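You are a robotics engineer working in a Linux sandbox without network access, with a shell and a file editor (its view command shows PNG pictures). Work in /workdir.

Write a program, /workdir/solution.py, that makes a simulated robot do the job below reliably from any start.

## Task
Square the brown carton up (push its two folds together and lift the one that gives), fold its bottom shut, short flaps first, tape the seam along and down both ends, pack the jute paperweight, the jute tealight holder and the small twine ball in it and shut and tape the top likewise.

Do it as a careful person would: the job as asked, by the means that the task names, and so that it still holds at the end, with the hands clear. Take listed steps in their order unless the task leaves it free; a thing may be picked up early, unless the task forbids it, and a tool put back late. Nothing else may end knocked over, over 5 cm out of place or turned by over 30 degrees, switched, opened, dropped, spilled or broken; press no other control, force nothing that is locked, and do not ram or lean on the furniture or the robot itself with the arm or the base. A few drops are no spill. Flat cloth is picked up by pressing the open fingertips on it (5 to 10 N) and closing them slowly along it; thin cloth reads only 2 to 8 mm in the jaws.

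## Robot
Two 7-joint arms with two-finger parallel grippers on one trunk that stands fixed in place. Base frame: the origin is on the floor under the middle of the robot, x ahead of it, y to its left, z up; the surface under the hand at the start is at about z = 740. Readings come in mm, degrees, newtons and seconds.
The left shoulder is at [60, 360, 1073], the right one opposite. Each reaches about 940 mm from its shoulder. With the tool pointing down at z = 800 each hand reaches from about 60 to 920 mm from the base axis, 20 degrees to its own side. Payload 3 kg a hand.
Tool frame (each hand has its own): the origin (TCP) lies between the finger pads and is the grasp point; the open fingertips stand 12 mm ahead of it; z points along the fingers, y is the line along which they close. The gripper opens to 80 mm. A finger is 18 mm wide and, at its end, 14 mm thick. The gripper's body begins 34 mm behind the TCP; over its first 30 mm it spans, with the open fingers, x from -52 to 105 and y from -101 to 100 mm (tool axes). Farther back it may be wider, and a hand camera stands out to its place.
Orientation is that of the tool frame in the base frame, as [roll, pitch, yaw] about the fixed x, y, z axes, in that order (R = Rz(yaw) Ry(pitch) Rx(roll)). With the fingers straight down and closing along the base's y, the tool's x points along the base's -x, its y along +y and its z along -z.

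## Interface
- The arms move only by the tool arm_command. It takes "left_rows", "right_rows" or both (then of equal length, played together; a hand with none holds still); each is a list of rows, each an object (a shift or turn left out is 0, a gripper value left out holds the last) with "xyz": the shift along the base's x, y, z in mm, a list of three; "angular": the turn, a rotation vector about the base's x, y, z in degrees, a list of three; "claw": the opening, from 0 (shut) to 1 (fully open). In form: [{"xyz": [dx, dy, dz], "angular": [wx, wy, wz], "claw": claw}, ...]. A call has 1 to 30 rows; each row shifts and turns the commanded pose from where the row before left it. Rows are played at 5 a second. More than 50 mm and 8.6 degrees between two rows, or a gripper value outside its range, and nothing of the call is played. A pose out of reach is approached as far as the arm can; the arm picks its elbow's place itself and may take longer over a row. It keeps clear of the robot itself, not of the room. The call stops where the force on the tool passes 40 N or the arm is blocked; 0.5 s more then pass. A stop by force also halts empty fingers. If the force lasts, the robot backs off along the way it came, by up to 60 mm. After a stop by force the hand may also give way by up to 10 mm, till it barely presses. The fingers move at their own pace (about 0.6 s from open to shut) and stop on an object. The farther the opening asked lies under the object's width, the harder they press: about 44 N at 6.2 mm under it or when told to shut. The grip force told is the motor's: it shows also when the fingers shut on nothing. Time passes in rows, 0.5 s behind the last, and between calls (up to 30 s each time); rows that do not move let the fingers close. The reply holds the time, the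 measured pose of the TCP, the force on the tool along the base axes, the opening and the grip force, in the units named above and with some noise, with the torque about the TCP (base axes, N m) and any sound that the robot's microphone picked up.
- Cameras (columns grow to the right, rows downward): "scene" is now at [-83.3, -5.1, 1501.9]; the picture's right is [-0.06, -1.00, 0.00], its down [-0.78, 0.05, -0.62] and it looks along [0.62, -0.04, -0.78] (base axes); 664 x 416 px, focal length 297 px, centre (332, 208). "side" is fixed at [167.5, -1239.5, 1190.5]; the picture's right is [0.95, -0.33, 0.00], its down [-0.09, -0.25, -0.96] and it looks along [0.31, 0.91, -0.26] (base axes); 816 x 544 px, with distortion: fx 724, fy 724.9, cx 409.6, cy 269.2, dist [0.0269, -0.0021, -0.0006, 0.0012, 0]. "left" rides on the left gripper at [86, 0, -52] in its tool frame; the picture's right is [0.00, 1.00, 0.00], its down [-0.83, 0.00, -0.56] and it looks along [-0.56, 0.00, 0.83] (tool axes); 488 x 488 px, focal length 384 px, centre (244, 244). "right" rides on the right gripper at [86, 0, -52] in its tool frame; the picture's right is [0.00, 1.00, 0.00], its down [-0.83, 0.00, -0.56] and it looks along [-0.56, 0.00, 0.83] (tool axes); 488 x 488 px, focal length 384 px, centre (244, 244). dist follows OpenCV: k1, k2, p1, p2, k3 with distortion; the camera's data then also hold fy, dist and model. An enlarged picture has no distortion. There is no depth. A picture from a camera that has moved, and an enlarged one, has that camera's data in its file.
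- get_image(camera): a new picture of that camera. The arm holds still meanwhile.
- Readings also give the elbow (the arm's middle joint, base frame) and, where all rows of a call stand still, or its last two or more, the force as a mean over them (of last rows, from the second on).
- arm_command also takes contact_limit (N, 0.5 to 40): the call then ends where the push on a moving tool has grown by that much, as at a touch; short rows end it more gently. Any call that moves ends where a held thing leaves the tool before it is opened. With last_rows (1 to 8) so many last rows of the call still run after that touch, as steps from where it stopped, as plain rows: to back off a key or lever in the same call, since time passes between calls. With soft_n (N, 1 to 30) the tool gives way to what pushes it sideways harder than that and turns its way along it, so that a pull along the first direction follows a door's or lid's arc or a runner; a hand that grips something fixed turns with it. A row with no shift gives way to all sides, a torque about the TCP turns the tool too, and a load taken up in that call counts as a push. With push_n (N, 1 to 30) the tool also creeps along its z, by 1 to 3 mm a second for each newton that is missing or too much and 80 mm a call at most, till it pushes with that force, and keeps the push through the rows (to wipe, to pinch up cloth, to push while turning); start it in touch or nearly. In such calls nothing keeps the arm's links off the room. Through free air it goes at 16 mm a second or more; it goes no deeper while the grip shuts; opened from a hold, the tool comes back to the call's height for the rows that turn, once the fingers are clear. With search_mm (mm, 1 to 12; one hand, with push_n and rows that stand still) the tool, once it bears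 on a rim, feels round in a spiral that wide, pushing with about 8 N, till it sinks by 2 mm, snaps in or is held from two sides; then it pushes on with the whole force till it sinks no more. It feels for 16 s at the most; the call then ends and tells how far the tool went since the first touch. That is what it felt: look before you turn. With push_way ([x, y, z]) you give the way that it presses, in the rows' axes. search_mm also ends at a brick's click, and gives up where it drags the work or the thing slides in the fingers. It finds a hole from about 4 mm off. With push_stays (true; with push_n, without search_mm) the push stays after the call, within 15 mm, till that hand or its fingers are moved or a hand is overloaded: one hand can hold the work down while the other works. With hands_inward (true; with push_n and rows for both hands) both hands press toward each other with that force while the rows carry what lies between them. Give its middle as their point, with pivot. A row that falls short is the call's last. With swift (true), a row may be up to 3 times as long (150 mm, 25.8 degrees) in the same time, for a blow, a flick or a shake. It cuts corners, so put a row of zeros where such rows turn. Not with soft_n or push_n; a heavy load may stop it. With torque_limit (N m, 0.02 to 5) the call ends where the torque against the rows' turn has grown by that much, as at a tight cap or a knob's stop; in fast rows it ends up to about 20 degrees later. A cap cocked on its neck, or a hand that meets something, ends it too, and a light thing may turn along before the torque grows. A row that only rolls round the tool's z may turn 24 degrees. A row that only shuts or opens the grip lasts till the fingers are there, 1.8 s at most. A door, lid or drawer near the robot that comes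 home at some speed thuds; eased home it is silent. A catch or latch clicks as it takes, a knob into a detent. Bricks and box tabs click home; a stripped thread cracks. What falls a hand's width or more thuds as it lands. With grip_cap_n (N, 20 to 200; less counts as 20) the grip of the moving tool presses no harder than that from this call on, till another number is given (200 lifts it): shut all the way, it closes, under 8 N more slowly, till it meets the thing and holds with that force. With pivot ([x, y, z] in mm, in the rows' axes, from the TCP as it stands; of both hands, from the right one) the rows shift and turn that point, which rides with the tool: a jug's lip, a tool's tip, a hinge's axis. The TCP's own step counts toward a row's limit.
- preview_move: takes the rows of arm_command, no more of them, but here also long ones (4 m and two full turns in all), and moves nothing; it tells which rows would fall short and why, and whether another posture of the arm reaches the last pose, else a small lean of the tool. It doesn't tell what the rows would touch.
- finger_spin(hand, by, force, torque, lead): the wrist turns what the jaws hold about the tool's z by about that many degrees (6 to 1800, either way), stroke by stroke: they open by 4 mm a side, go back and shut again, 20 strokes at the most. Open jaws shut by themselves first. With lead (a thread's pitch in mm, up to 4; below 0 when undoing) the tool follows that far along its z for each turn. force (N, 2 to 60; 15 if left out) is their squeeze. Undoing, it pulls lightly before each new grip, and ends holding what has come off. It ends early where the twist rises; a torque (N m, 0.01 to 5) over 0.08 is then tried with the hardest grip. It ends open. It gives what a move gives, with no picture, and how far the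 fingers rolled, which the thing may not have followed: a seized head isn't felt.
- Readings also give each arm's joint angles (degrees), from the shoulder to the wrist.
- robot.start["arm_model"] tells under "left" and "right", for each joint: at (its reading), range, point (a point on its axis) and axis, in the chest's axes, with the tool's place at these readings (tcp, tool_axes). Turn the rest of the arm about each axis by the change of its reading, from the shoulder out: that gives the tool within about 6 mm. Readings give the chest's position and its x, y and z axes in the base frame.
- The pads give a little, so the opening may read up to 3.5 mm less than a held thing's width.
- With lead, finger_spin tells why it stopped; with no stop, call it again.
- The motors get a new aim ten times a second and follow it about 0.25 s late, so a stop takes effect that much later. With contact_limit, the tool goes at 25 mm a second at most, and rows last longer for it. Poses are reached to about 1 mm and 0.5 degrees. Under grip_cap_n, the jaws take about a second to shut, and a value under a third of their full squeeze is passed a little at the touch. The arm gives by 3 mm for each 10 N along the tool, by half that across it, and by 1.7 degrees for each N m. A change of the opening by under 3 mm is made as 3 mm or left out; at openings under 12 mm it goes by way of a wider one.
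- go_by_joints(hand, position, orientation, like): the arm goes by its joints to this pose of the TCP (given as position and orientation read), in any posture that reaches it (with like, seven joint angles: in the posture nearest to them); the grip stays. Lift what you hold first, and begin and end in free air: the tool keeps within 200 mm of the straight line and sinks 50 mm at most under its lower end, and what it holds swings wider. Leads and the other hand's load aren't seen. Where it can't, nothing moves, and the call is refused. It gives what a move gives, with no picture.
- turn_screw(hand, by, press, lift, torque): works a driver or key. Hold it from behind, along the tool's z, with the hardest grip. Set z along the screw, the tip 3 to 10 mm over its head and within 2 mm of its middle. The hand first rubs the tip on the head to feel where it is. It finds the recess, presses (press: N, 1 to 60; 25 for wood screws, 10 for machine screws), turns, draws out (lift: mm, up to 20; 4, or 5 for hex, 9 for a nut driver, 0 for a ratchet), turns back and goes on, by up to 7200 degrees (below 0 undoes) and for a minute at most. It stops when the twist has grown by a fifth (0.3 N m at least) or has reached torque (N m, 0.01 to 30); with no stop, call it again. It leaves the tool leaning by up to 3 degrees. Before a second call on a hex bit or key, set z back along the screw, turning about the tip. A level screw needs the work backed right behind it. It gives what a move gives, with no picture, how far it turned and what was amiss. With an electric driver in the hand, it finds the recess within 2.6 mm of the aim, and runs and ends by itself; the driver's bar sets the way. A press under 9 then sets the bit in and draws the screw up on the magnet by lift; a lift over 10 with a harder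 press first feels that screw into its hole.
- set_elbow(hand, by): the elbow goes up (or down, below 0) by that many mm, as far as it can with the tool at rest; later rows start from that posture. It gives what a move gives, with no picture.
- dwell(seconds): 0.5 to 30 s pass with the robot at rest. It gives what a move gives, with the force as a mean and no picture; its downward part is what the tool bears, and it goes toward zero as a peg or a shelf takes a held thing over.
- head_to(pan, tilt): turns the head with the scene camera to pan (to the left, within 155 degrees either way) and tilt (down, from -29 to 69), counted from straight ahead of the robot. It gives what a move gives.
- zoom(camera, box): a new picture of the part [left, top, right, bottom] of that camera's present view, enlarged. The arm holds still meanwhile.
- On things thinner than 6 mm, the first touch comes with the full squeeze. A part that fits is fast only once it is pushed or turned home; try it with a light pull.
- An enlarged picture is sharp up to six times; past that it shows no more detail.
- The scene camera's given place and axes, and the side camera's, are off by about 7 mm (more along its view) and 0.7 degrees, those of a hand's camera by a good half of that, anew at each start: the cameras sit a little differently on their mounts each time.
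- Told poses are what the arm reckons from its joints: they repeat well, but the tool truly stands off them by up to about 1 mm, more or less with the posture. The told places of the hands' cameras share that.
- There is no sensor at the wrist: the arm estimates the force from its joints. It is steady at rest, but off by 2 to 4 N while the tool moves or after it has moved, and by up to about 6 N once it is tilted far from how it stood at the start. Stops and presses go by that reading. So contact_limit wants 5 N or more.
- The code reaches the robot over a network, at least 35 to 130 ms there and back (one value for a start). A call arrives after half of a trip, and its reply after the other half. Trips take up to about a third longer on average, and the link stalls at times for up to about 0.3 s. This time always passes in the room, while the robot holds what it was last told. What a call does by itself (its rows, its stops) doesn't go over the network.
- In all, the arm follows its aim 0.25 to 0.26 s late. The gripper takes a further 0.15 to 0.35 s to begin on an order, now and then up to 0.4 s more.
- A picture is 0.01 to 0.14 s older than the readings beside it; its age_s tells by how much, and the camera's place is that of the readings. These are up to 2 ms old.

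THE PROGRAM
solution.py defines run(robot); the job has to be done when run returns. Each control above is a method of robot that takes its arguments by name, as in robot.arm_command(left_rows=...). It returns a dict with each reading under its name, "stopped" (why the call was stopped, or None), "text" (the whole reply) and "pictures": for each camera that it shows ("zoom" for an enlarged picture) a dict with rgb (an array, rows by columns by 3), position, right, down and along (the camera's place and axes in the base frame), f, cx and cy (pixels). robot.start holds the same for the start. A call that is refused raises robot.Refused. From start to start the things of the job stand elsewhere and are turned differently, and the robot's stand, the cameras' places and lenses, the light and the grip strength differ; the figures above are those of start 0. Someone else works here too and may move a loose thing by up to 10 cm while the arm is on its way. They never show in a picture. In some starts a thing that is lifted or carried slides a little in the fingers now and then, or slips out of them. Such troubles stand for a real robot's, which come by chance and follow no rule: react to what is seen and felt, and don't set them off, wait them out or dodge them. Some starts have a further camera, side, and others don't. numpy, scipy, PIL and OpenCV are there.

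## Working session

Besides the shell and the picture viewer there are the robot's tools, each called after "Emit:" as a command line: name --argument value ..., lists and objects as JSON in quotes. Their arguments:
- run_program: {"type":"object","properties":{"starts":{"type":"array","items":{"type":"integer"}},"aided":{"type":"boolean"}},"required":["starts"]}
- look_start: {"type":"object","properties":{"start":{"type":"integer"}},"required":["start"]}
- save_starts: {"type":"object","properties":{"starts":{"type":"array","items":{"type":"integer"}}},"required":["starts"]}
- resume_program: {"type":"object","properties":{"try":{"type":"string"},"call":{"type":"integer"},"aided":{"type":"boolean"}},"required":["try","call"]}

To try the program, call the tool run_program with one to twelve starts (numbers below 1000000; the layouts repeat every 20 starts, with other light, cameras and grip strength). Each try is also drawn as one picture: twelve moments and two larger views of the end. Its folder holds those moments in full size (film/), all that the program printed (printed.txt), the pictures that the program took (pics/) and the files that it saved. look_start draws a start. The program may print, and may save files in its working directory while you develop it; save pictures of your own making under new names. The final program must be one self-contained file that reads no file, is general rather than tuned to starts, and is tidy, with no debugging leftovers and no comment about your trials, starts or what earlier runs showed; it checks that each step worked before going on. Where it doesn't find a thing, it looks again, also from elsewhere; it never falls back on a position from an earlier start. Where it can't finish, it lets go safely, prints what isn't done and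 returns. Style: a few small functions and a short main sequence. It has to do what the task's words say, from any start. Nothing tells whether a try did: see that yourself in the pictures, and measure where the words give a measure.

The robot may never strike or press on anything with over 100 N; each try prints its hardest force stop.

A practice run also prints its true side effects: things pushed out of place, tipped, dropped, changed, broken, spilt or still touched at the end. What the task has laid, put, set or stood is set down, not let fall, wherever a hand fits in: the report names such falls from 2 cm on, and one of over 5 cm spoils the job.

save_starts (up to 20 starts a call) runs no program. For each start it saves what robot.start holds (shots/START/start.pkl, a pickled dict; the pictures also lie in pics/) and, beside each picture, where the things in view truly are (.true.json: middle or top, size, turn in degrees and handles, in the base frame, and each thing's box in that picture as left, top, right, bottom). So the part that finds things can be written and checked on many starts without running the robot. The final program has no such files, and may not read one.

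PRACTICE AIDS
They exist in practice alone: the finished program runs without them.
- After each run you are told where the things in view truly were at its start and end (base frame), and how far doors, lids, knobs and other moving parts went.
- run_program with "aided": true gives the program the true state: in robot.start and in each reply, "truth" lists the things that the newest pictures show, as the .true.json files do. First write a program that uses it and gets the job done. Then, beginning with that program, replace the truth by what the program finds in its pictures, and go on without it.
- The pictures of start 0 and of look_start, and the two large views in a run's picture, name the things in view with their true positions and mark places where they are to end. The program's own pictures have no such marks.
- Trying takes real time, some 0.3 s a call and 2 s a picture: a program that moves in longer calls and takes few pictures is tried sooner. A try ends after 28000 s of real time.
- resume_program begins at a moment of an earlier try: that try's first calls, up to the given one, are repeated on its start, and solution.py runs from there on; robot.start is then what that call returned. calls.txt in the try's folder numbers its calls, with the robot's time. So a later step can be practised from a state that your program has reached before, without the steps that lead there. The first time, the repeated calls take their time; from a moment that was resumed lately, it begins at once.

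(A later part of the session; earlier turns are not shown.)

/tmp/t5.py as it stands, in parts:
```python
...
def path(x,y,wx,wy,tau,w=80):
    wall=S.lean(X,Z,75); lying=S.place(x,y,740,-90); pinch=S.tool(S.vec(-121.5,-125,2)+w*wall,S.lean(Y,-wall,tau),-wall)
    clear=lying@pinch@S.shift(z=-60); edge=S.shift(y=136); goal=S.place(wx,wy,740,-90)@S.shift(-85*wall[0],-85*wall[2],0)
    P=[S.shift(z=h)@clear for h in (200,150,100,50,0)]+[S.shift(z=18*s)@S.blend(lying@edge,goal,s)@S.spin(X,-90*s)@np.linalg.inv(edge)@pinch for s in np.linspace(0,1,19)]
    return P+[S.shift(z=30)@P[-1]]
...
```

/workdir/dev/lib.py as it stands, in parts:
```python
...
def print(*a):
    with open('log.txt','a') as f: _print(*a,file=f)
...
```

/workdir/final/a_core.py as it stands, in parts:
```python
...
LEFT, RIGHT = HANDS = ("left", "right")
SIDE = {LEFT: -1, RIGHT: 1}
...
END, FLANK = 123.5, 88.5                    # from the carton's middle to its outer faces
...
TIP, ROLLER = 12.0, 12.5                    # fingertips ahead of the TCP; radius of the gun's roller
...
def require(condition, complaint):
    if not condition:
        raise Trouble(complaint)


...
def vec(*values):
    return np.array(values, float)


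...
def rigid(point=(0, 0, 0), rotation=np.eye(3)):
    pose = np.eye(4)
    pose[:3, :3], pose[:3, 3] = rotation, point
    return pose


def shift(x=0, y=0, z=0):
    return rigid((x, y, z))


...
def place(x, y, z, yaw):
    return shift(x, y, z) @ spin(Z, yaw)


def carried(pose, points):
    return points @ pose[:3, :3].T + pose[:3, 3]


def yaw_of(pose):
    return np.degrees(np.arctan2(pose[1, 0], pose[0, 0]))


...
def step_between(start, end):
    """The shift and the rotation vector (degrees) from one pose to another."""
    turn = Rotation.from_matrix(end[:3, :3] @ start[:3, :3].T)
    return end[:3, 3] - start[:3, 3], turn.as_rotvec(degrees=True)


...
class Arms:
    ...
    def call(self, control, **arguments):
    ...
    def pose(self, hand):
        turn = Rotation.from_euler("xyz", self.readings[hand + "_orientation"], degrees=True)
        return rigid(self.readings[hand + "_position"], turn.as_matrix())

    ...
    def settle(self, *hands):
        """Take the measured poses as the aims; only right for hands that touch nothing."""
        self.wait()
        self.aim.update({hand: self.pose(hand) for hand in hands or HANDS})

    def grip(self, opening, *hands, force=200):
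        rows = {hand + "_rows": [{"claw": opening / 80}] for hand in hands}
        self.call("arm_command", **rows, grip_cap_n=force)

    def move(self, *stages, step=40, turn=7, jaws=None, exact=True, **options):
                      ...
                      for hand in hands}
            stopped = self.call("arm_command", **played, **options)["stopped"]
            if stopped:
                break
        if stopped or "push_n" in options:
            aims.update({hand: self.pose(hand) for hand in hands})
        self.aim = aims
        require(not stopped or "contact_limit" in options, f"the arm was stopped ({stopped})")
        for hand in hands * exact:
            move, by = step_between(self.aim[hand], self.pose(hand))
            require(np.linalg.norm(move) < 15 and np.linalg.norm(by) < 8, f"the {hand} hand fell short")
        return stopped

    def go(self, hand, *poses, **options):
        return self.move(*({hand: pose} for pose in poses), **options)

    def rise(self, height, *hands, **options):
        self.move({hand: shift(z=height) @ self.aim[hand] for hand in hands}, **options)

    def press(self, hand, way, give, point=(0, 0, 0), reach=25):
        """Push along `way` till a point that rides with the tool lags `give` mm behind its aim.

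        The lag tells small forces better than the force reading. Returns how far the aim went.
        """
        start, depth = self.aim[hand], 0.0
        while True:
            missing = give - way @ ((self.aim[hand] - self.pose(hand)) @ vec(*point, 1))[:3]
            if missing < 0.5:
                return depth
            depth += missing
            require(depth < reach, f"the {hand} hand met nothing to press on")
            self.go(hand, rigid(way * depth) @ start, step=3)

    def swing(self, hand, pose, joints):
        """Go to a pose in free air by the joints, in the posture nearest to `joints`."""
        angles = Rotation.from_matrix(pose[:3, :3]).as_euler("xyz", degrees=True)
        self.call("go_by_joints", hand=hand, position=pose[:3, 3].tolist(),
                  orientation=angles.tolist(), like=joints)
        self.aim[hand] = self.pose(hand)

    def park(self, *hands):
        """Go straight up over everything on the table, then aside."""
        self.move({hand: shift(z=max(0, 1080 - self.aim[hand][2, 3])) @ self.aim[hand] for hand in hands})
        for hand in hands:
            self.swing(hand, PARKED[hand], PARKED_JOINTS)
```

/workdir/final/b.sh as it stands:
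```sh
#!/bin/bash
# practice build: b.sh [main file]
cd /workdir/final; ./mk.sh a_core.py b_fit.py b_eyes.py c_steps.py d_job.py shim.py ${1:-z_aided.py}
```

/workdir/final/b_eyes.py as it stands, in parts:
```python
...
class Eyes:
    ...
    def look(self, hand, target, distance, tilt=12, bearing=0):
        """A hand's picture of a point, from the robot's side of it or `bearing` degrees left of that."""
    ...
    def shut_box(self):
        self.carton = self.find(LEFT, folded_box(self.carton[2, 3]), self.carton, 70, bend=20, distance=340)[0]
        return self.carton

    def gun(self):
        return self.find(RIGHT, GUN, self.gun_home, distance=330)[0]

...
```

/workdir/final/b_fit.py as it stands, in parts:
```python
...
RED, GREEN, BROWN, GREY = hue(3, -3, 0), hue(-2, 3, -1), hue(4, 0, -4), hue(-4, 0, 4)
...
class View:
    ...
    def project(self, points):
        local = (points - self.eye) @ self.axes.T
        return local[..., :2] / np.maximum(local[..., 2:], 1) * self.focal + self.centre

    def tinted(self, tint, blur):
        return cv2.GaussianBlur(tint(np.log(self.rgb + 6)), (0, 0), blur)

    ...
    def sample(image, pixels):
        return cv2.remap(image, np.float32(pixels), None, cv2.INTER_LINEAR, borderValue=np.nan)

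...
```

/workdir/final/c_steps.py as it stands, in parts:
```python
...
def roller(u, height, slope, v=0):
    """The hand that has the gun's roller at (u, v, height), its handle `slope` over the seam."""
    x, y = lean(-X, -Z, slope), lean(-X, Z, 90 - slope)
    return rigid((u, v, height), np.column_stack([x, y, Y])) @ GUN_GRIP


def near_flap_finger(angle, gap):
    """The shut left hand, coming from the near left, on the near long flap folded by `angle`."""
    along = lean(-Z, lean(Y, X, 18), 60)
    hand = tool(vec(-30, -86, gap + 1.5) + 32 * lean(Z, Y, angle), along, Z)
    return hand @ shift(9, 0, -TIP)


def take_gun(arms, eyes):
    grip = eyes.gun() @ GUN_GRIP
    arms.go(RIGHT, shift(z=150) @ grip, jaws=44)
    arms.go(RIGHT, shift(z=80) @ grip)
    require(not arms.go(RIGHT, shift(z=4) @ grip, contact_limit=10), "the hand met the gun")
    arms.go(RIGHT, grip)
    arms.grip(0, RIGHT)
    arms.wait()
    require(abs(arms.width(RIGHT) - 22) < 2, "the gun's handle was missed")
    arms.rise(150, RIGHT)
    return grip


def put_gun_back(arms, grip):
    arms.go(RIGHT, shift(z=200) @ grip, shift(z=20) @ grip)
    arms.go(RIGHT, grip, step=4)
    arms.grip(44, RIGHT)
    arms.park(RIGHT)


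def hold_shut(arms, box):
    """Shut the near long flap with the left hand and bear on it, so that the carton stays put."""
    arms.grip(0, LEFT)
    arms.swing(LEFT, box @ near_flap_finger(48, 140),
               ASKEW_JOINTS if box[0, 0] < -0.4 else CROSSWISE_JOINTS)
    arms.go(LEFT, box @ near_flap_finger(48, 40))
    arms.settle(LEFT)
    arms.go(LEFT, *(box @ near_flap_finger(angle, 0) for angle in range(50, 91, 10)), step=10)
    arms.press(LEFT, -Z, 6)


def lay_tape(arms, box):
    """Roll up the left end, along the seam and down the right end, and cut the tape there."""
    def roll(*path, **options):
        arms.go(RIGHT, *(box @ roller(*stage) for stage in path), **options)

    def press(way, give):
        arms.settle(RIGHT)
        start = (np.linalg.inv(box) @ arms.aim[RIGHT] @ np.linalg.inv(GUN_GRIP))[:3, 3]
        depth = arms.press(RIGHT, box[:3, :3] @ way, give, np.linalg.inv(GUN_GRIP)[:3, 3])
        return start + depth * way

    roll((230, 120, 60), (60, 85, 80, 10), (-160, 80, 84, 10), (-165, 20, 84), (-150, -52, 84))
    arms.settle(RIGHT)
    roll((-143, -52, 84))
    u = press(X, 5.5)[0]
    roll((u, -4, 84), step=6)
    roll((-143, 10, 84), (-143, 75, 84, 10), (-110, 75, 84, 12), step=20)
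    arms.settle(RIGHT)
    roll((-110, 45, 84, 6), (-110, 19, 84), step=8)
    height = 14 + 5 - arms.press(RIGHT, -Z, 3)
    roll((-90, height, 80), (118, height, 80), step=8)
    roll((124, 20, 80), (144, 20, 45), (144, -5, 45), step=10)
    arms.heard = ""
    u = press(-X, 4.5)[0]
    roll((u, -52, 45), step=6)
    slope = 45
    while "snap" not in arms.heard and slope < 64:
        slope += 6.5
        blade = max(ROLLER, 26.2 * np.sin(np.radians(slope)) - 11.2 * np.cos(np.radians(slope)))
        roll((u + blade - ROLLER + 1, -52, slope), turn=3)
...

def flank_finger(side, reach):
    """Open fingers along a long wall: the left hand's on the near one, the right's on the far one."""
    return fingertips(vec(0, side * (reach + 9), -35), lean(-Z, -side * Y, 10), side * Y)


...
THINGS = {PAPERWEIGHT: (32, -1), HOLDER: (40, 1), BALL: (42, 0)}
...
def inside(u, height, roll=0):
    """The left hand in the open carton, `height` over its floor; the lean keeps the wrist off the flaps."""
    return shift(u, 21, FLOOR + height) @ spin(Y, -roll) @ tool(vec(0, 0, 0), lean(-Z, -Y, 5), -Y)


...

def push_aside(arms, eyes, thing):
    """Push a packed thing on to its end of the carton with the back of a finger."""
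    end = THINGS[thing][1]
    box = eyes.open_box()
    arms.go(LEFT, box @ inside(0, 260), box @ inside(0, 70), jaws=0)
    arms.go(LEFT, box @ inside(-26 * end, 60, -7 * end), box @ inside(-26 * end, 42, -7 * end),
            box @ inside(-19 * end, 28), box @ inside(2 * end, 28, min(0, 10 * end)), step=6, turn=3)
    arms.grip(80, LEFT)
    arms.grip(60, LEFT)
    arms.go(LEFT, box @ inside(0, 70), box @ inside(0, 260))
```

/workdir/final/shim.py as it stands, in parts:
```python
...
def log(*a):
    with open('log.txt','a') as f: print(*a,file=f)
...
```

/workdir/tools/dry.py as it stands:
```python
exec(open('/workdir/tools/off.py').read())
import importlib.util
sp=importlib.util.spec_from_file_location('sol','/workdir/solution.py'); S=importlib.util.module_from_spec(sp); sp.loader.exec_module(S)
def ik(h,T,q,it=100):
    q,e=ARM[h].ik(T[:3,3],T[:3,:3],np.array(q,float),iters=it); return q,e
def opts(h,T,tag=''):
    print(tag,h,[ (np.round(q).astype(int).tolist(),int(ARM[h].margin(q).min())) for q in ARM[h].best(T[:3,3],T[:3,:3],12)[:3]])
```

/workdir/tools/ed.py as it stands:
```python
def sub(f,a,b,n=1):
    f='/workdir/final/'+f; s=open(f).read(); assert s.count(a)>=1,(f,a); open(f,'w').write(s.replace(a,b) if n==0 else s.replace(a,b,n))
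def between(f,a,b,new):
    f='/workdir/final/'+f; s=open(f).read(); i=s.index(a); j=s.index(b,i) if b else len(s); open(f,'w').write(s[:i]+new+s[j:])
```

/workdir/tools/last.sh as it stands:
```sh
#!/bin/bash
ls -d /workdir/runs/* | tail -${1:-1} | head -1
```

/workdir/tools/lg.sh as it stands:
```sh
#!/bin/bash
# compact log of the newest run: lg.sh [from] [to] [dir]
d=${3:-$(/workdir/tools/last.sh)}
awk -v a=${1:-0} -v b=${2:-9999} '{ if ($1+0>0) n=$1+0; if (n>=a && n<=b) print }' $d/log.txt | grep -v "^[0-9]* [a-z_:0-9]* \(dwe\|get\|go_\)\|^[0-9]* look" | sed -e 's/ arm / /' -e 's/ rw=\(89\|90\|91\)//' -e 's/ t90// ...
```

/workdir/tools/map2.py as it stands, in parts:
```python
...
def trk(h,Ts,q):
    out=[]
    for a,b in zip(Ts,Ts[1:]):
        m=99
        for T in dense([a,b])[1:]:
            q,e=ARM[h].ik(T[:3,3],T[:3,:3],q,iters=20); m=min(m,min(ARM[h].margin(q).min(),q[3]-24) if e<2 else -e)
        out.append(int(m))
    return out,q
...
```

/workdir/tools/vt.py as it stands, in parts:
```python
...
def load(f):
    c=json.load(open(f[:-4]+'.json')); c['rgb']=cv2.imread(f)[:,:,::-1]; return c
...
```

```bash
cd /workdir && cat tools/map2.py; cat tools/map3.py; tools/lg.sh 180 225 runs/054_start3 | cut -c1-150
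```

```text
exec(open('/workdir/tools/dry.py').read())
from multiprocessing import Pool
X,Y,Z=np.eye(3)
PATH=[(230, 120, 60), (60, 85, 80, 10), (-160, 80, 84, 10), (-165, 20, 84), (-150, -52, 84),(-135,-4,84),(-143,75,84,10),(-110,19,84),(118,12,80),(144,20,45),(130,-52,45),(140,-52,58),(190,-52,58),(260,110,64)]
def dense(Ts):
    o=[Ts[0]]
    for a,b in zip(Ts,Ts[1:]):
        m,t=S.step_between(a,b); n=int(max(np.linalg.norm(m)/40,np.linalg.norm(t)/8))+1
        o+=[S.blend(a,b,(i+1)/n) for i in range(n)]
    return o
def trk(h,Ts,q):
    out=[]
    for a,b in zip(Ts,Ts[1:]):
        m=99
        for T in dense([a,b])[1:]:
            q,e=ARM[h].ik(T[:3,3],T[:3,:3],q,iters=20); m=min(m,min(ARM[h].margin(q).min(),q[3]-24) if e<2 else -e)
        out.append(int(m))
    return out,q
def job(a):
    x,y,rim,gx,gy=a; B=S.place(x,y,rim,-180); G=S.place(gx+140,gy-50,770.5,0)@S.GUN_GRIP
    q,e=ik('right',S.shift(z=150)@G,[0,30,0,90,0,60,0])
    Ts=[S.shift(z=150)@G,G,S.shift(z=150)@G]+[B@S.roller(*p) for p in PATH]+[S.shift(z=200)@G]
    return a,trk('right',Ts,q)
if __name__=='__main__':
    pts=[(x,y,r,860,-600) for x,y in((500,-130),(530,-130),(575,-130),(575,-190),(610,-190)) for r in(927,843.5)]
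    with Pool(2) as p:
        for a,r in p.imap(job,pts): print(a,r[0],flush=True)
exec(open('/workdir/tools/map2.py').read().split("def job")[0])
def job(a):
    x,y,yaw,rim=a; B=S.place(x,y,rim,yaw); G=S.place(860+140,-650,770.5,0)@S.GUN_GRIP
    q,e=ik('right',S.shift(z=150)@G,[0,30,0,90,0,60,0])
    Ts=[S.shift(z=150)@G]+[B@S.roller(*p) for p in PATH]+[S.shift(z=200)@G]
    return a,trk('right',Ts,q)
if __name__=='__main__':
    pts=[(x,y,yaw,r) for x,y in((515,-150),(545,-150),(575,-150),(575,-190)) for yaw in(-165,-150,-135,-120) for r in(927,843.5)]
    with Pool(2) as p:
        for a,r in p.imap(job,pts): print(a,' '.join('%4d'%k for k in r[0]),flush=True)
180 take_gun:714 R[459 -647 923] F[-3 0 -7] w22.1 | bbf=51 C[302 -159 876] y-90
181 roll:739 R[392 5 1060] F[-4 -1 -5] w22.1 
183 roll:739 R[393 -2 1059] F[-3 -3 -5] w22.1 
185 press:744 R[393 -7 1060] F[-3 -4 -6] w22.1 
186 press:744 R[393 -12 1059] F[-2 -2 -6] w22.1 
187 press:744 R[393 -15 1060] F[-2 1 -6] w22.1 
   pressed 14.3
188 roll:739 R[393 -16 1107] F[0 1 -7] w22.1 
189 roll:739 R[404 -35 1185] F[-2 -1 -7] w22.1 
191 roll:739 R[392 -35 1130] F[-2 -3 -3] w22.1 | bbf=87 C[302 -159 876] y-90
192 lay_tape:755 R[392 -35 1128] F[-1 -2 -2] w22.1 | C[302 -159 876] y-90
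193 lay_tape:755 R[392 -35 1126] F[-2 -2 1] w22.1 | C[302 -159 876] y-90 HEARD rip
194 lay_tape:755 R[393 -35 1126] F[-3 -2 8] w22.1 | C[302 -159 876] y-90
   pressed 7.6
195 roll:739 R[392 -267 1126] F[-1 -3 6] w22.1 | C[301 -159 876] y-90 HEARD rip, rip, rip, rip
196 roll:739 R[393 -275 1126] F[-2 -2 6] w22.1 | C[301 -159 876] y-90
197 roll:739 R[391 -408 1073] F[-1 -2 -6] w22.1 
199 press:744 R[391 -404 1074] F[-1 -1 -4] w22.1 
200 press:744 R[391 -400 1073] F[-2 -4 -6] w22.1 
201 press:744 R[391 -399 1074] F[-1 -5 -6] w22.1 
202 press:744 R[391 -398 1073] F[-2 -5 -6] w22.4 
203 press:744 R[391 -396 1073] F[-2 -5 -7] w22.4 
204 press:744 R[392 -395 1074] F[-2 -5 -7] w22.7 
205 press:744 R[391 -394 1074] F[-1 -5 -7] w22.7 
206 press:744 R[391 -392 1073] F[-1 -6 -7] w23.0 
207 press:744 R[390 -391 1074] F[-2 -6 -6] w23.0 
208 press:744 R[391 -390 1074] F[-2 -6 -6] w23.2 
209 press:744 R[391 -389 1073] F[-2 -5 -6] w23.5 
210 press:744 R[391 -388 1073] F[-2 -5 -5] w23.5 
211 press:744 R[391 -387 1074] F[-2 -4 -5] w23.5 
212 press:744 R[391 -386 1074] F[-1 -5 -5] w23.8 
213 press:744 R[390 -385 1073] F[-1 -5 -6] w23.8 
   pressed 23.7
214 roll:739 R[390 -385 1027] F[-4 -5 -3] w23.0 | C[301 -152 876] y-90 HEARD snap, rip, snap
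215 roll:739 R[389 -455 1027] F[-2 -2 -5] w23.0 | C[301 -152 876] y-90
216 roll:739 R[389 -469 1215] F[-2 -2 -7] w23.0 
217 put_gun_back:719 R[459 -647 808] F[-2 -1 -5] w22.4 
218 put_gun_back:719 R[459 -647 795] F[-3 0 -4] w22.4 
219 put_gun_back:720 R[460 -647 776] F[0 -1 -2] w22.1 
220 put_gun_back:721 R[459 -647 774] F[0 -1 1] w44.0 
221 put_gun_back:722 R[459 -647 1083] F[-2 2 1] w44.0 
223 tape:802 L[310 -67 1082] F[1 -2 -1] w0.0 
224 tape:803 L[310 -67 1082] F[1 -2 0] w0.0 
== step 6 at call 225
```

```bash
cd /workdir && cat > tools/map5.py <<'E'
exec(open('/workdir/tools/map2.py').read().split("def job")[0])
def job(a):
    x,y,yaw,rim,s=a; B=S.place(x,y,rim,yaw); G=S.place(860+140,-650,770.5,0)@S.GUN_GRIP
    if x<450: G=S.place(640,-680,770.5,0)@S.GUN_GRIP
    P=[(230, 120, 60), (60, 85, 80, 10), (-160, 80, 84, 10), (-150, -52, 84),(-143,75,84,10),(-110,19,84),(118,12,80),(144,20,s),(130,-52,s),(140,-52,58),(190,-52,58),(260,110,64)]
    q,e=ik('right',S.shift(z=150)@G,[0,30,0,90,0,60,0])
    Ts=[S.shift(z=150)@G]+[B@S.roller(*p) for p in P]+[S.shift(z=200)@G]
    return a,trk('right',Ts,q)
if __name__=='__main__':
    pts=[(x,y,yaw,r,s) for x,y,yaw in((385,-160,-90),(440,-200,-90),(500,-230,-90),(510,-150,-127),(545,-150,-143),(585,-150,-155)) for r in(927,843.5) for s in (45,28)]
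    with Pool(2) as p:
        for a,r in p.imap(job,pts): print(a,' '.join('%4d'%k for k in r[0]),flush=True)
E
final/b.sh; time python3 tools/map5.py; python3 -c "
import json;L=json.load(open('tools/layouts.json'));print(L if len(str(L))<300 else str(L)[:700])"
```

```text
(385, -160, -90, 927, 45)   27   30   40   53   50   52   47   44   49   54   53   31   27
(385, -160, -90, 927, 28)   27   30   40   53   50   52   47   45   50   54   53   31   27
(385, -160, -90, 843.5, 45)   27   42   50   60   57   60   57   55   56   54   55   42   27
(385, -160, -90, 843.5, 28)   27   42   50   60   57   60   57   55   59   54   55   42   27
(440, -200, -90, 927, 45)   25   26   34   46   44   46   43   39   44   49   48   26   27
(440, -200, -90, 927, 28)   25   26   34   46   44   46   43   39   43   48   48   26   27
(440, -200, -90, 843.5, 45)   28   38   44   53   51   54   53   49   54   58   57   38   27
(440, -200, -90, 843.5, 28)   28   38   44   53   51   54   53   48   52   57   58   38   27
(500, -230, -90, 927, 45)   17   19   24   32   29   38   37   31   36   41   40   18   13
(500, -230, -90, 927, 28)   17   19   24   32   29   38   37   29   34   40   41   19   13
(500, -230, -90, 843.5, 45)   29   31   37   41   40   46   47   41   45   50   49   31   33
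(500, -230, -90, 843.5, 28)   29   31   37   41   40   46   47   38   42   47   50   31   33
(510, -150, -127, 927, 45)   40   42   24   31   32   43   58   42   40   41   40   39   45
(510, -150, -127, 927, 28)   40   42   24   31   32   43   58   39   37   38   40   40   45
(510, -150, -127, 843.5, 45)   45   46   35   39   41   49   53   39   39   40   38   38   49
(510, -150, -127, 843.5, 28)   45   46   35   39   41   49   53   37   37   38   38   38   49
(545, -150, -143, 927, 45)   37   39   24   31   33   44   49   27   26   28   26   27   41
(545, -150, -143, 927, 28)   37   39   24   31   33   44   49   22   21   23   26   27   41
(545, -150, -143, 843.5, 45)   29   32   34   38   42   50   45   25   25   28   24   24   33
(545, -150, -143, 843.5, 28)   29   32   34   38   42   50   45   21   22   24   24   24   33
(585, -150, -155, 927, 45)   27   31   18   26   30   41   45   19   18   21   18   18   31
(585, -150, -155, 927, 28)   27   31   18   26   30   41   45   11   11   15   18   18   31
(585, -150, -155, 843.5, 45)   19   24   30   34   39   47   42   17   18   21   17   15   24
(585, -150, -155, 843.5, 28)   19   24   30   34   39   47   42   11   13   17   17   15   24
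{'0': {'O': [547.5436675217296, -150.2352570542696], 'yaw': -83.08877288097533, 'gun': [623.460215991899, -620.693109395271, -0.2918783872622385], 'board': [496.0, 182.0, 20.0], 'foot': 690, 'things': {'jute paperweight': [496.0, 182.0, 20.0], 'jute tealight holder': [530.0, 88.0, 20.0], 'small twine ball': [462.0, 276.0, 20.0]}}, '1': {'O': [420.0, -90.0], 'yaw': -90.0, 'gun': [584.511669929939, -528.7214445727113, 0.023947303636140838], 'board': [431.0, 269.0, -32.0], 'foot': 620, 'things': {'jute paperweight': [431.0, 269.0, -32.0], 'jute tealight holder': [378.0, 184.0, -32.0], 'small twine ball': [483.0, 354.0, -32.0]}}, '2': {'O': [408.8306344680878, -44.97618569147846], 'yaw': -103.89
real	0m4.032s
user	0m6.655s
sys	0m0.161s
```

```bash
cd /workdir && tools/lg.sh 239 336 runs/054_start3 | cut -c1-150 | grep -v "look\|let_go"; sed -n '296,299p;313,315p' runs/054_start3/joints.txt | cut -c1-62; sed -n '296,298p' runs/054_start3/calls.txt | cut -c1-200
```

```text
== step 7 at call 239
   fit open carton 0.74 [ 392. -170.  844.  -91.   90.] err [ 3.5 -2.1  0.5 -0.2  1.1]
   fit jute paperweight 0.78 [504.  97. 754.  27.   0.] err [-1.   2.1  5.  -0.2  0. ]
246 pack:853 L[504 97 908] F[-1 -1 1] w80.1 | C[475 -171 792] y-91
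247 pack:854 L[504 97 777] F[1 -2 3] w80.1 
248 pack:855 L[504 97 777] F[0 -2 2] w52.4 
249 pack:857 L[413 -170 1009] F[-1 -1 0] w52.4 
251 pack:860 L[413 -150 785] F[0 -2 0] w52.4 | pap[413 -150 773] C[475 -170 792] y-91
252 pack:861 L[413 -150 783] F[1 -2 0] w52.4 | pap[413 -150 771] C[475 -170 792] y-91
253 pack:861 L[413 -150 782] F[1 -1 0] w52.4 | pap[413 -150 770] C[475 -170 792] y-91
254 pack:861 L[413 -150 780] F[1 -1 0] w52.4 | pap[413 -150 768] C[475 -170 792] y-91
255 pack:861 L[413 -150 778] F[1 -1 0] w52.4 | pap[413 -150 767] C[475 -170 792] y-91
256 pack:861 L[414 -150 777] F[1 0 1] w52.4 | pap[413 -150 765] C[475 -170 792] y-91
257 pack:861 L[413 -150 776] F[1 -1 2] w52.4 | pap[413 -150 764] C[475 -170 792] y-91
258 pack:861 L[413 -150 776] F[1 -1 5] w52.4 
   pressed 10.9
259 pack:862 L[413 -150 776] F[1 -1 3] w62.2 | pap[413 -152 762] C[475 -170 792] y-91
260 pack:863 L[412 -170 1009] F[0 -2 1] w62.2 
== step 8 at call 260
   fit open carton 0.72 [ 392. -169.  844.  -91.   90.] err [ 3.9 -1.9  0.5 -0.4  1.1]
264 push_aside:870 L[413 -170 818] F[0 0 1] w0.0 
265 push_aside:871 L[413 -168 776] F[0 -4 3] w0.0 | pap[414 -126 764] C[476 -170 792] y-91
266 push_aside:873 L[413 -168 775] F[0 0 2] w79.5 | pap[414 -86 764] C[476 -169 792] y-91
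267 push_aside:874 L[413 -168 775] F[0 0 2] w59.6 
268 push_aside:875 L[414 -170 1007] F[0 -1 0] w59.6 
== step 9 at call 268
   fit open carton 0.73 [ 392. -169.  846.  -91.   90.] err [ 3.2 -3.4  2.3 -0.2  1.1]
   fit jute tealight holder 0.87 [460. 186. 754.  27.   0.] err [0.7 1.6 5.  0.  0. ]
   fit jute tealight holder 0.85 [458. 186. 754.  27.   0.] err [-0.7  1.6  5.   0.   0. ]
278 pack:853 L[459 186 907] F[0 -1 2] w79.5 | pap[414 -86 764]
279 pack:854 L[459 186 777] F[1 -2 2] w79.5 
280 pack:855 L[459 186 777] F[1 -2 1] w54.9 
281 pack:857 L[414 -170 1008] F[0 0 0] w54.9 
283 pack:860 L[414 -189 785] F[0 1 2] w54.9 | pap[414 -88 764] tea[413 -189 778]
284 pack:861 L[414 -189 783] F[0 1 2] w54.9 | pap[414 -89 764] tea[413 -190 775]
285 pack:861 L[414 -190 781] F[-1 2 3] w54.9 | pap[414 -89 764] tea[413 -190 774]
286 pack:861 L[414 -190 780] F[0 0 2] w54.9 | pap[414 -89 764] tea[413 -190 773]
287 pack:861 L[414 -190 778] F[1 0 3] w54.9 | pap[414 -90 764] tea[413 -190 771]
288 pack:861 L[414 -190 776] F[0 0 2] w54.9 | pap[414 -90 764] tea[413 -190 769]
289 pack:861 L[414 -190 775] F[1 -1 4] w54.9 | pap[414 -90 764] tea[413 -190 768]
290 pack:861 L[414 -190 775] F[0 1 7] w54.9 | pap[414 -90 764] tea[413 -190 767]
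   pressed 11.8
291 pack:862 L[414 -190 775] F[1 -1 2] w61.9 | pap[414 -90 764] tea[413 -189 766]
292 pack:863 L[413 -169 1009] F[-2 -1 -1] w61.9 
== step 10 at call 292
   fit open carton 0.74 [ 393. -174.  846.  -91.   90.] err [ 3.5 -3.1  2.2 -0.4  1.1]
296 push_aside:870 L[413 -175 819] F[-1 0 2] w0.0 | pap[414 -90 764] tea[413 -189 766] C[476 -174 792] y-91
297 push_aside:871 L[417 -156 796] F[1 0 6] w10.1 | pap[415 -93 763] tea[415 -202 766] C[477 -178 792] y-91 STOP stopped in row 13 (left hand): the fo
TROUBLE the was stopped (stopped in row 13 (left hand): the force on the tool passed its limit at 44 N (the readings are from after the stop); the com
   fit open carton 0.70 [ 394. -176.  848.  -91.   90.] err [ 3.6 -1.4  4.3  0.   1.1]
311 push_aside:870 L[415 -177 818] F[0 -1 3] w0.0 
312 push_aside:871 L[415 -179 776] F[1 0 2] w0.0 | pap[415 -93 763] tea[416 -224 767] C[477 -177 792] y-91
313 push_aside:873 L[415 -179 776] F[1 0 2] w80.1 | pap[415 -93 763] tea[416 -265 767] C[477 -177 792] y-91
314 push_aside:874 L[415 -179 776] F[1 0 2] w59.9 
315 push_aside:875 L[415 -176 1008] F[1 -2 0] w59.9 
== step 11 at call 315
   fit open carton 0.72 [ 394. -176.  847.  -91.   90.] err [ 4.  -2.6  4.   0.1  1.1]
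   fit small twine ball 0.51 [554.   5. 744.  27.   0.] err [ 3.4 -0.8 -5.   0.   0. ]
   fit small twine ball 0.53 [553.   8. 744.  27.   0.] err [ 2.4  2.3 -5.   0.   0. ]
325 pack:853 L[554 9 907] F[0 0 2] w80.1 
326 pack:854 L[554 8 777] F[2 0 0] w80.1 
327 pack:855 L[554 8 777] F[1 -1 0] w46.8 
328 pack:857 L[415 -176 1008] F[1 0 2] w46.8 
330 pack:860 L[415 -176 782] F[0 -1 3] w46.8 | pap[415 -93 763] tea[416 -265 767] twi[411 -176 776] C[477 -177 792] y-91
331 pack:861 L[415 -176 779] F[0 -1 2] w46.8 | pap[415 -93 763] tea[416 -265 767] twi[411 -176 772] C[477 -177 792] y-91
332 pack:861 L[415 -177 775] F[0 -1 2] w46.8 | pap[415 -93 763] tea[416 -265 767] twi[411 -177 769] C[477 -177 792] y-91
333 pack:861 L[415 -176 772] F[0 -2 2] w46.8 | pap[415 -93 763] tea[416 -265 767] twi[411 -176 765] C[477 -177 792] y-91
334 pack:861 L[415 -176 771] F[-1 1 9] w46.8 | pap[415 -93 763] tea[416 -265 767] twi[412 -176 765] C[477 -177 792] y-91
   pressed 14.9
335 pack:862 L[415 -176 771] F[1 -1 2] w61.6 | pap[415 -93 763] tea[416 -265 767] twi[411 -176 764] C[477 -177 792] y-91
336 pack:863 L[415 -176 1007] F[0 -2 0] w61.6 
== step 12 at call 336
296 [28.7, 42.1, 29.7, 102.6, -22.5, 45.1, 67.6] [-14.2, -33.5
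297 [28.0, 43.1, 28.7, 104.5, -25.4, 43.3, 69.0] [-14.2, -33.5
298 [28.0, 43.1, 28.7, 104.6, -25.4, 43.2, 68.9] [-14.2, -33.5
299 [28.0, 43.1, 28.7, 104.6, -25.4, 43.2, 68.9] [-14.2, -33.5
313 [34.4, 45.9, 23.1, 100.8, -19.2, 40.5, 65.6] [-14.3, -33.5
314 [34.4, 45.9, 23.1, 100.8, -19.2, 40.5, 65.6] [-14.3, -33.5
315 [28.0, 24.2, 31.7, 98.6, -9.1, 63.4, 61.0] [-14.3, -33.5, 
296 560.2 s arm_command
297 563.2 s arm_command
298 564.2 s dwell
```

```bash
cd /workdir && ls runs/054_start3/pics | tr '\n' ' '; ls runs/054_start3/film runs/049_start1/film | tr '\n' ' '; cat runs/054_start3/fits.txt | cut -d'|' -f1,2 | tr '\n' ' '
```

```text
000_left.json 000_left.png 000_right.json 000_right.png 000_scene.json 000_scene.png 000_side.json 000_side.png 007_scene.json 007_scene.png 009_scene.json 009_scene.png 011_scene.json 011_scene.png 015_left.json 015_left.png 018_left.json 018_left.png 022_left.json 022_left.png 029_left.json 029_left.png 035_right.json 035_right.png 038_right.json 038_right.png 042_right.json 042_right.png 048_right.json 048_right.png 052_right.json 052_right.png 055_right.json 055_right.png 082_right.json 082_right.png 115_left.json 115_left.png 118_left.json 118_left.png 146_right.json 146_right.png 159_left.json 159_left.png 195_left.json 195_left.png 207_right.json 207_right.png 266_left.json 266_left.png 282_left.json 282_left.png 285_left.json 285_left.png 304_left.json 304_left.png 313_left.json 313_left.png 316_left.json 316_left.png 319_left.json 319_left.png 338_left.json 338_left.png 354_left.json 354_left.png 363_left.json 363_left.png 366_left.json 366_left.png 369_left.json 369_left.png 385_left.json 385_left.png 418_left.json 418_left.png 430_right.json 430_right.png 480_left.json 480_left.png 490_right.json 490_right.png 494_scene.json 494_scene.png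 496_scene.json 496_scene.png 498_scene.json 498_scene.png 511_left.json 511_left.png 521_right.json 521_right.png 525_scene.json 525_scene.png 527_scene.json 527_scene.png 529_scene.json 529_scene.png runs/049_start1/film: 00_0s.png 01_23s.png 02_58s.png 03_83s.png 04_119s.png 05_174s.png 06_248s.png 07_346s.png 08_480s.png 09_564s.png 10_665s.png 11_761s.png  runs/054_start3/film: 00_0s.png 01_21s.png 02_74s.png 03_111s.png 04_169s.png 05_277s.png 06_386s.png 07_596s.png 08_696s.png 09_817s.png 10_888s.png 11_905s.png 6|'flat carton' 8|'tape gun' 10|'board' 19|'board' 19|'board' 19|'board' 24|'board' 35|'flat carton' 35|'flat carton' 35|'flat carton' 40|'tape gun' 46|'flat carton' 67|'flat carton' 92|'opened carton' 95|'opened carton' 120|'open carton' 131|'open carton' 162|'folded carton' 173|'tape gun' 228|'folded carton' 242|'open carton' 245|'jute paperweight' 263|'open carton' 271|'open carton' 274|'jute tealight holder' 277|'jute tealight holder' 295|'open carton' 310|'open carton' 318|'open carton' 321|'small twine ball' 324|'small twine ball' 339|'open carton' 370|'folded carton' 381|'tape gun' 429|'folded carton' 439|'tape gun' 443|'tape gun' 445|'tape gun' 447|'tape gun' 460|'folded carton' 470|'tape gun' 474|'tape gun' 476|'tape gun' 478|'tape gun' 
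```

View /workdir/runs/049_start1/film.png

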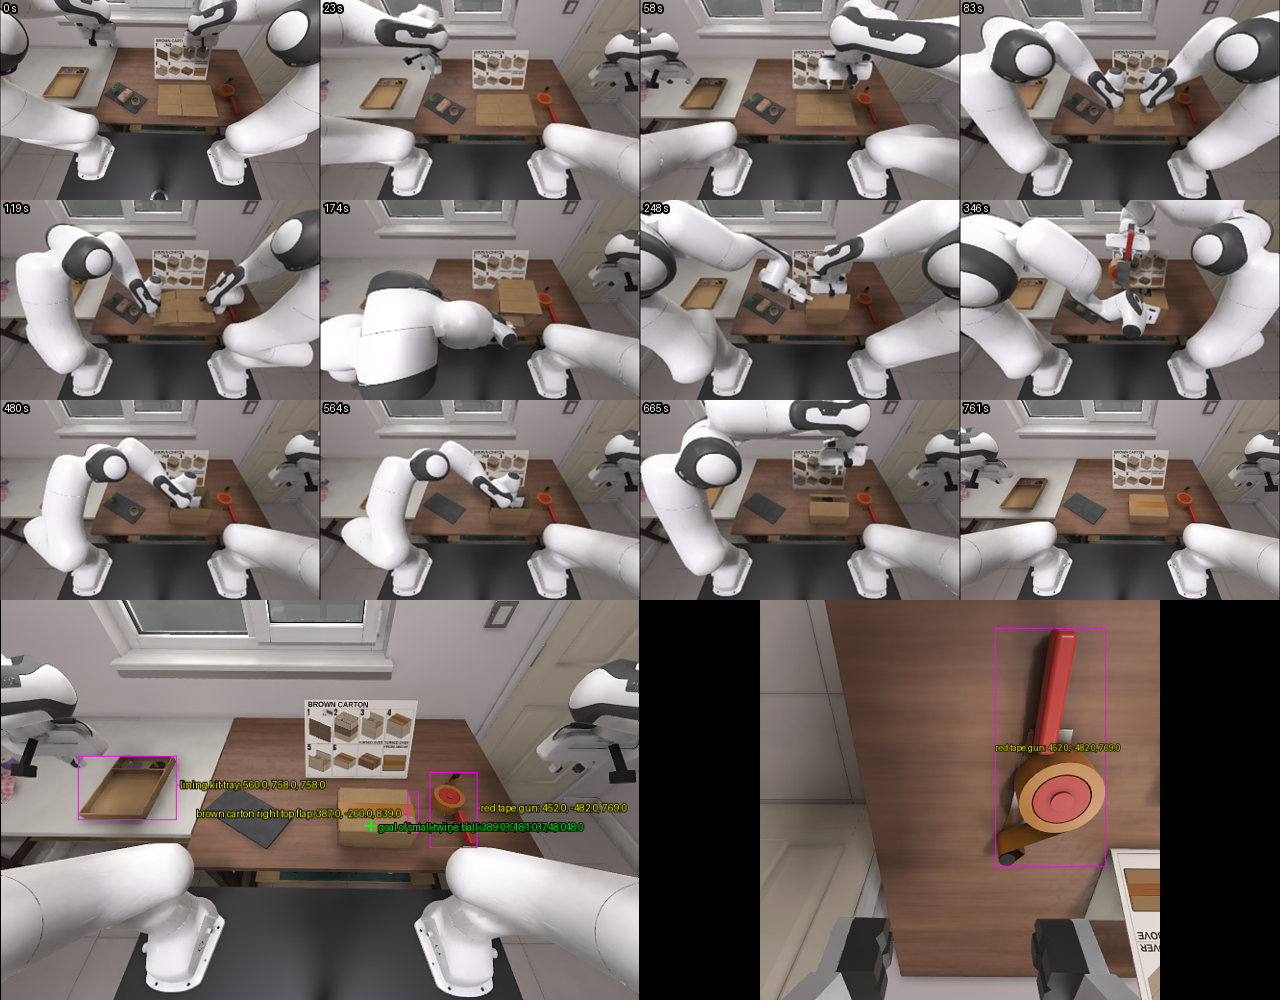

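```bash
cd /workdir
python3 - <<'E'
import sys; sys.path.insert(0,'tools')
from ed import *
sub('a_core.py','''        for hand in hands * exact:
            move, by = step_between(self.aim[hand], self.pose(hand))
            require(np.linalg.norm(move) < 15 and np.linalg.norm(by) < 8, f"the {hand} hand fell short")
''','''        for hand in hands:
            move, by = map(np.linalg.norm, step_between(self.aim[hand], self.pose(hand)))
            require(move < 15 and by < 8 or not exact, f"the {hand} hand fell short")
''')
between('a_core.py','    def press(','    def swing','''    def press(self, hand, way, give, point=(0, 0, 0), reach=25):
        """Push along `way` till a point that rides with the tool has given way by `give` mm.

        The arm's lag and the jaws' prying tell small forces better than the force reading does.
        Returns how far the aim went.
        """
        start, width, depth = self.aim[hand], self.width(hand), 0.0
        while True:
            lag = way @ ((self.aim[hand] - self.pose(hand)) @ vec(*point, 1))[:3]
            missing = give - lag - 4 * max(0, self.width(hand) - width - 0.3)
            if missing < 0.5:
                return depth
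            depth += missing
            require(depth < reach, f"the {hand} hand met nothing to press on")
            self.go(hand, rigid(way * depth) @ start, step=3)

''')
between('a_core.py','    def swing(','    def park','''    def swing(self, hand, pose, joints):
        """Go to a pose in free air, in the posture nearest to `joints` or else in a straight line."""
        angles = Rotation.from_matrix(pose[:3, :3]).as_euler("xyz", degrees=True)
        try:
            self.call("go_by_joints", hand=hand, position=pose[:3, 3].tolist(),
                      orientation=angles.tolist(), like=joints)
        except Trouble:
            self.go(hand, pose)
        self.aim[hand] = self.pose(hand)

    def put_back(self, hand, grip):
        """Set what a hand still holds down where it was taken."""
        if self.width(hand) > 15:
            self.settle(hand)
            self.rise(max(0, 1030 - self.aim[hand][2, 3]), hand)
            self.go(hand, shift(z=240) @ grip, shift(z=45) @ grip)
            self.go(hand, grip, contact_limit=12)
            self.grip(min(80, self.width(hand) + 22), hand)
        self.park(hand)

''')
between('c_steps.py','def put_gun_back','def hold_shut','')
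sub('c_steps.py','''    require(abs(arms.width(RIGHT) - 22) < 2, "the gun's handle was missed")
    arms.rise(150, RIGHT)
''','''    require(abs(arms.width(RIGHT) - 22) < 2, "the gun's handle was missed")
''')
sub('c_steps.py','''    roll((230, 120, 60), (60''','''    arms.rise(150, RIGHT)
    roll((230, 120, 60), (60''')
between('c_steps.py','    roll((124, 20, 80)','def flank_finger','''    roll((124, 20, 80), (144, 20, 30), (144, -5, 30), step=10)
    u = press(-X, 3.3)[0]
    roll((u, -52, 30), step=6)
    arms.heard = ""
    for slope in (45, 52, 58, 64):
        blade = max(ROLLER, 26.2 * np.sin(np.radians(slope)) - 11.2 * np.cos(np.radians(slope)))
        roll((u + blade - ROLLER, -52, slope), turn=4)
        if "snap" in arms.heard:
            break
    roll((190, -52, slope), step=10)
    roll((260, 110, 64))
    require("snap" in arms.heard, "the tape was not cut")


''')
sub('c_steps.py','''    lay_tape(arms, box)
    put_gun_back(arms, grip)
    arms.go(LEFT, box @ near_flap_finger(90, 40), box @ shift(-60, -20) @ near_flap_finger(90, 140))
    arms.park(LEFT)
''','''    try:
        lay_tape(arms, box)
    finally:
        arms.put_back(RIGHT, grip)
    arms.go(LEFT, box @ near_flap_finger(90, 40), box @ shift(-60, -20) @ near_flap_finger(90, 140))
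    arms.park(LEFT)
    eyes.check_tape()
''')
between('c_steps.py','def push_aside',None,'''def push_aside(arms, eyes, thing):
    """Push a packed thing on to its end of the carton with the back of a finger."""
    box, end = eyes.carton, THINGS[thing][1]
    entry, roll = (-30, -13) if end > 0 else (26, 7)
    arms.go(LEFT, box @ inside(0, 260), box @ inside(0, 70), jaws=0)
    arms.go(LEFT, box @ inside(entry, 60, roll), box @ inside(entry, 42, roll),
            box @ inside(-19 * end, 28), box @ inside(2 * end, 28, min(0, 10 * end)), step=6, turn=3)
    arms.grip(80, LEFT)
    arms.grip(60, LEFT)
    arms.go(LEFT, box @ inside(0, 70), box @ inside(0, 260))
''')
sub('b_eyes.py','''    def gun(self):''','''    def check_tape(self):
        """See from both ends that the carton is shut and that the strip runs along it and down."""
        box = self.shut_box()
        for hand in HANDS:
            side = SIDE[hand]
            bearing = np.clip(-yaw_of(box) - 90 - 90 * side, -70, 100)
            view = self.look(hand, carried(box, vec(60 * side, 0, 0)), 300, 42, bearing)
            self.arms.park(hand)
            spots = vec(*[(side * u, 0, 2) for u in range(10, 120, 20)], (side * END, 0, -10), (side * END, 0, -30))
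            tint = view.tinted(BROWN, 2)
            near, middle, far = (view.sample(tint, view.project(carried(box, spots + v * Y))[None])[0] for v in (-50, 0, 50))
            log("   tape", hand, middle - (near + far) / 2, near.mean())

    def gun(self):''')
E
grep -n "pack_\|def pack" -A3 final/c_steps.py | head; final/b.sh; cat > tools/sum.sh <<'E'
#!/bin/bash
# summary of runs: sum.sh 056
for d in $(ls -d /workdir/runs/$1* | sort -t t -k3 -n); do echo "-- $(basename $d): $(grep -c '== step' $d/log.txt) steps, $(grep -c '== end' $d/log.txt) end; $(grep offsets $d/log.txt | sed 's/.*work/work/')"; 
awk '/^== step/{s=$3} $1+0>0{c=$1} /TROUBLE|GAVE/{print "   s" s " c" c " " substr($0,1,130)} /thud/{print "   s" s " " substr($0,1,150)} /pressed/&&(s==5||s==13){p=p" "$2} /   tape/{t=t"\n"$0} END{print "   press" p t}' $d/log.txt; done
E
chmod +x tools/sum.sh
```

```text
377:def pack(arms, eyes, thing):
378-    """Set a thing down in the carton, as near its end of it as the hand fits."""
379-    end = THINGS[thing][1]
380-    box = eyes.open_box()
```

Emit:
run_program --starts '[5,4]' --aided true

```text
start 5: the program ran to its end; ended at 667 s after 346 calls; force stops 0; side effects: none; picture: runs/056_start5/film.png
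truly, at the start (base frame, mm): brown carton middle [637.0, -209.0, 742.0], turned -89.0 degrees; jute paperweight middle [703.0, 113.0, 765.0], turned -158.0 degrees; brown carton inside top [592.0, -210.0, 828.0], turned -89.0 degrees; jute tealight holder middle [666.0, 206.0, 769.0], turned -158.0 degrees; small twine ball middle [741.0, 21.0, 770.0], turned -158.0 degrees; project board middle [703.0, 113.0, 744.0], turned -158.0 degrees; brown carton back bottom flap middle [546.0, -381.0, 752.0], turned to 0.0 degrees (shut 90.0, open 0.0); brown carton back wall middle [640.0, -379.0, 752.0], turned to 178.0 degrees (shut 90.0, open 0.0); brown carton front bottom flap middle [543.0, -211.0, 742.0], turned to 0.0 degrees (shut 90.0, open 0.0); brown carton left bottom flap middle [546.0, -176.0, 749.0], turned to 0.0 degrees (shut 90.0, open 0.0); brown carton right bottom flap middle [550.0, -416.0, 745.0], turned to -0.0 degrees (shut 90.0, open 0.0); brown carton left wall middle [636.0, -174.0, 749.0], turned to 2.0 degrees (shut 90.0, open 0.0); brown carton back top flap middle [733.0, -377.0, 752.0], turned to 0.0 degrees (shut 90.0, open 0.0); brown carton front top flap middle [730.0, -208.0, 742.0], turned to 0.0 degrees (shut 90.0, open 0.0); brown carton left top flap middle [726.0, -173.0, 749.0], turned to 0.0 degrees (shut 90.0, open 0.0)
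truly, at the end (base frame, mm): brown carton middle [497.0, -155.0, 872.0], turned -90.0 degrees; jute paperweight middle [703.0, 113.0, 765.0], turned -158.0 degrees; brown carton inside top [583.0, -156.0, 919.0], turned -90.0 degrees; jute tealight holder middle [666.0, 206.0, 769.0], turned -158.0 degrees; small twine ball middle [741.0, 21.0, 770.0], turned -158.0 degrees; brown carton right wall middle [584.0, -278.0, 874.0], turned to 89.9 degrees (shut 90.0, open 0.0)
truly, parts that move: brown carton back bottom flap turns from 90 (shut) to 0 (open) degrees: 0 at the start, -1 to 90.3 on the way, 90.2 at the end; brown carton back wall turns from 90 (shut) to 0 (open) degrees: 178 at the start, 49.2 to 178 on the way, 90.1 at the end; brown carton front bottom flap turns from 90 (shut) to 0 (open) degrees: 0 at the start, -3.8 to 90.3 on the way, 90.3 at the end; brown carton left bottom flap turns from 90 (shut) to 0 (open) degrees: 0 at the start, -3 to 121.5 on the way, 90 at the end; brown carton right bottom flap turns from 90 (shut) to 0 (open) degrees: -0 at the start, -0 to 124.8 on the way, 90 at the end; brown carton left wall turns from 90 (shut) to 0 (open) degrees: 2 at the start, 2 to 130.8 on the way, 89.9 at the end; brown carton back top flap turns from 90 (shut) to 0 (open) degrees: 0 at the start, -0.2 to 3 on the way, 1.1 at the end; brown carton front top flap turns from 90 (shut) to 0 (open) degrees: 0 at the start, -1.8 to 0.8 on the way, -0.2 at the end
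Trouble: the left hand fell short.
Trouble: the folded carton could not be made out.
Trouble: the folded carton could not be made out.
GAVE UP 6

start 4: the program ran to its end; ended at 537 s after 294 calls; force stops 0; side effects: carton is still touched; carton front bottom is still touched; picture: runs/056_start4/film.png
truly, at the start (base frame, mm): brown carton middle [570.0, -190.0, 742.0], turned -90.0 degrees; jute paperweight middle [720.0, 152.0, 765.0], turned 34.0 degrees; brown carton inside top [525.0, -190.0, 828.0], turned -90.0 degrees; jute tealight holder middle [776.0, 69.0, 769.0], turned 34.0 degrees; small twine ball middle [664.0, 235.0, 770.0], turned 34.0 degrees; brown carton back bottom flap middle [476.0, -360.0, 752.0], turned to 0.0 degrees (shut 90.0, open 0.0); brown carton back wall middle [570.0, -360.0, 752.0], turned to 178.0 degrees (shut 90.0, open 0.0); brown carton front bottom flap middle [476.0, -190.0, 742.0], turned to 0.0 degrees (shut 90.0, open 0.0); project board middle [720.0, 152.0, 744.0], turned 34.0 degrees; brown carton left bottom flap middle [480.0, -155.0, 749.0], turned to 0.0 degrees (shut 90.0, open 0.0); brown carton left wall middle [570.0, -155.0, 749.0], turned to 2.0 degrees (shut 90.0, open 0.0); brown carton back top flap middle [664.0, -360.0, 752.0], turned to 0.0 degrees (shut 90.0, open 0.0); brown carton front top flap middle [664.0, -190.0, 742.0], turned to 0.0 degrees (shut 90.0, open 0.0); brown carton left top flap middle [660.0, -155.0, 749.0], turned to 0.0 degrees (shut 90.0, open 0.0); red tape gun middle [600.0, -579.0, 769.0], turned 0.0 degrees; carton leaflet middle [865.0, -245.0, 873.0], turned -90.0 degrees
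truly, at the end (base frame, mm): brown carton middle [230.0, -270.0, 764.0], turned -109.0 degrees; jute paperweight middle [720.0, 152.0, 765.0], turned 34.0 degrees; brown carton inside top [238.0, -313.0, 851.0], turned -109.0 degrees; jute tealight holder middle [776.0, 69.0, 769.0], turned 34.0 degrees; small twine ball middle [664.0, 235.0, 770.0], turned 34.0 degrees; brown carton back wall middle [317.0, -362.0, 884.0], turned to 92.3 degrees (shut 90.0, open 0.0); brown carton back bottom flap middle [237.0, -345.0, 906.0], turned to 50.8 degrees (shut 90.0, open 0.0); brown carton back top flap middle [393.0, -363.0, 828.0], turned to -0.3 degrees (shut 90.0, open 0.0); brown carton right bottom flap middle [212.0, -385.0, 822.0], turned to 88.9 degrees (shut 90.0, open 0.0); brown carton right wall middle [237.0, -422.0, 776.0], turned to 87.7 degrees (shut 90.0, open 0.0); brown carton right top flap middle [310.0, -422.0, 722.0], turned to 0.1 degrees (shut 90.0, open 0.0); red tape gun middle [599.0, -581.0, 769.0], turned -1.0 degrees; brown carton left bottom flap middle [258.0, -246.0, 882.0], turned to 88.9 degrees (shut 90.0, open 0.0); brown carton front bottom flap middle [187.0, -287.0, 834.0], turned to 54.2 degrees (shut 90.0, open 0.0); brown carton left wall middle [310.0, -210.0, 872.0], turned to 87.7 degrees (shut 90.0, open 0.0)
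truly, parts that move: brown carton back bottom flap turns from 90 (shut) to 0 (open) degrees: 0 at the start, -1.5 to 87.4 on the way, 50.8 at the end; brown carton back wall turns from 90 (shut) to 0 (open) degrees: 178 at the start, 52.2 to 178 on the way, 92.3 at the end; brown carton front bottom flap turns from 90 (shut) to 0 (open) degrees: 0 at the start, -2.5 to 90.3 on the way, 54.2 at the end; brown carton left bottom flap turns from 90 (shut) to 0 (open) degrees: 0 at the start, -4.3 to 126 on the way, 88.9 at the end; brown carton left wall turns from 90 (shut) to 0 (open) degrees: 2 at the start, 2 to 127.8 on the way, 87.7 at the end; brown carton back top flap turns from 90 (shut) to 0 (open) degrees: 0 at the start, -2 to 1.7 on the way, -0.3 at the end; brown carton front top flap turns from 90 (shut) to 0 (open) degrees: 0 at the start, -1.3 to 0.6 on the way, -1.3 at the end; brown carton left top flap turns from 90 (shut) to 0 (open) degrees: 0 at the start, -14.8 to 0.5 on the way, -4.3 at the end
Trouble: the right hand met nothing to press on.
Trouble: the folded carton was not found.
Trouble: the folded carton was not found.
GAVE UP 5
```

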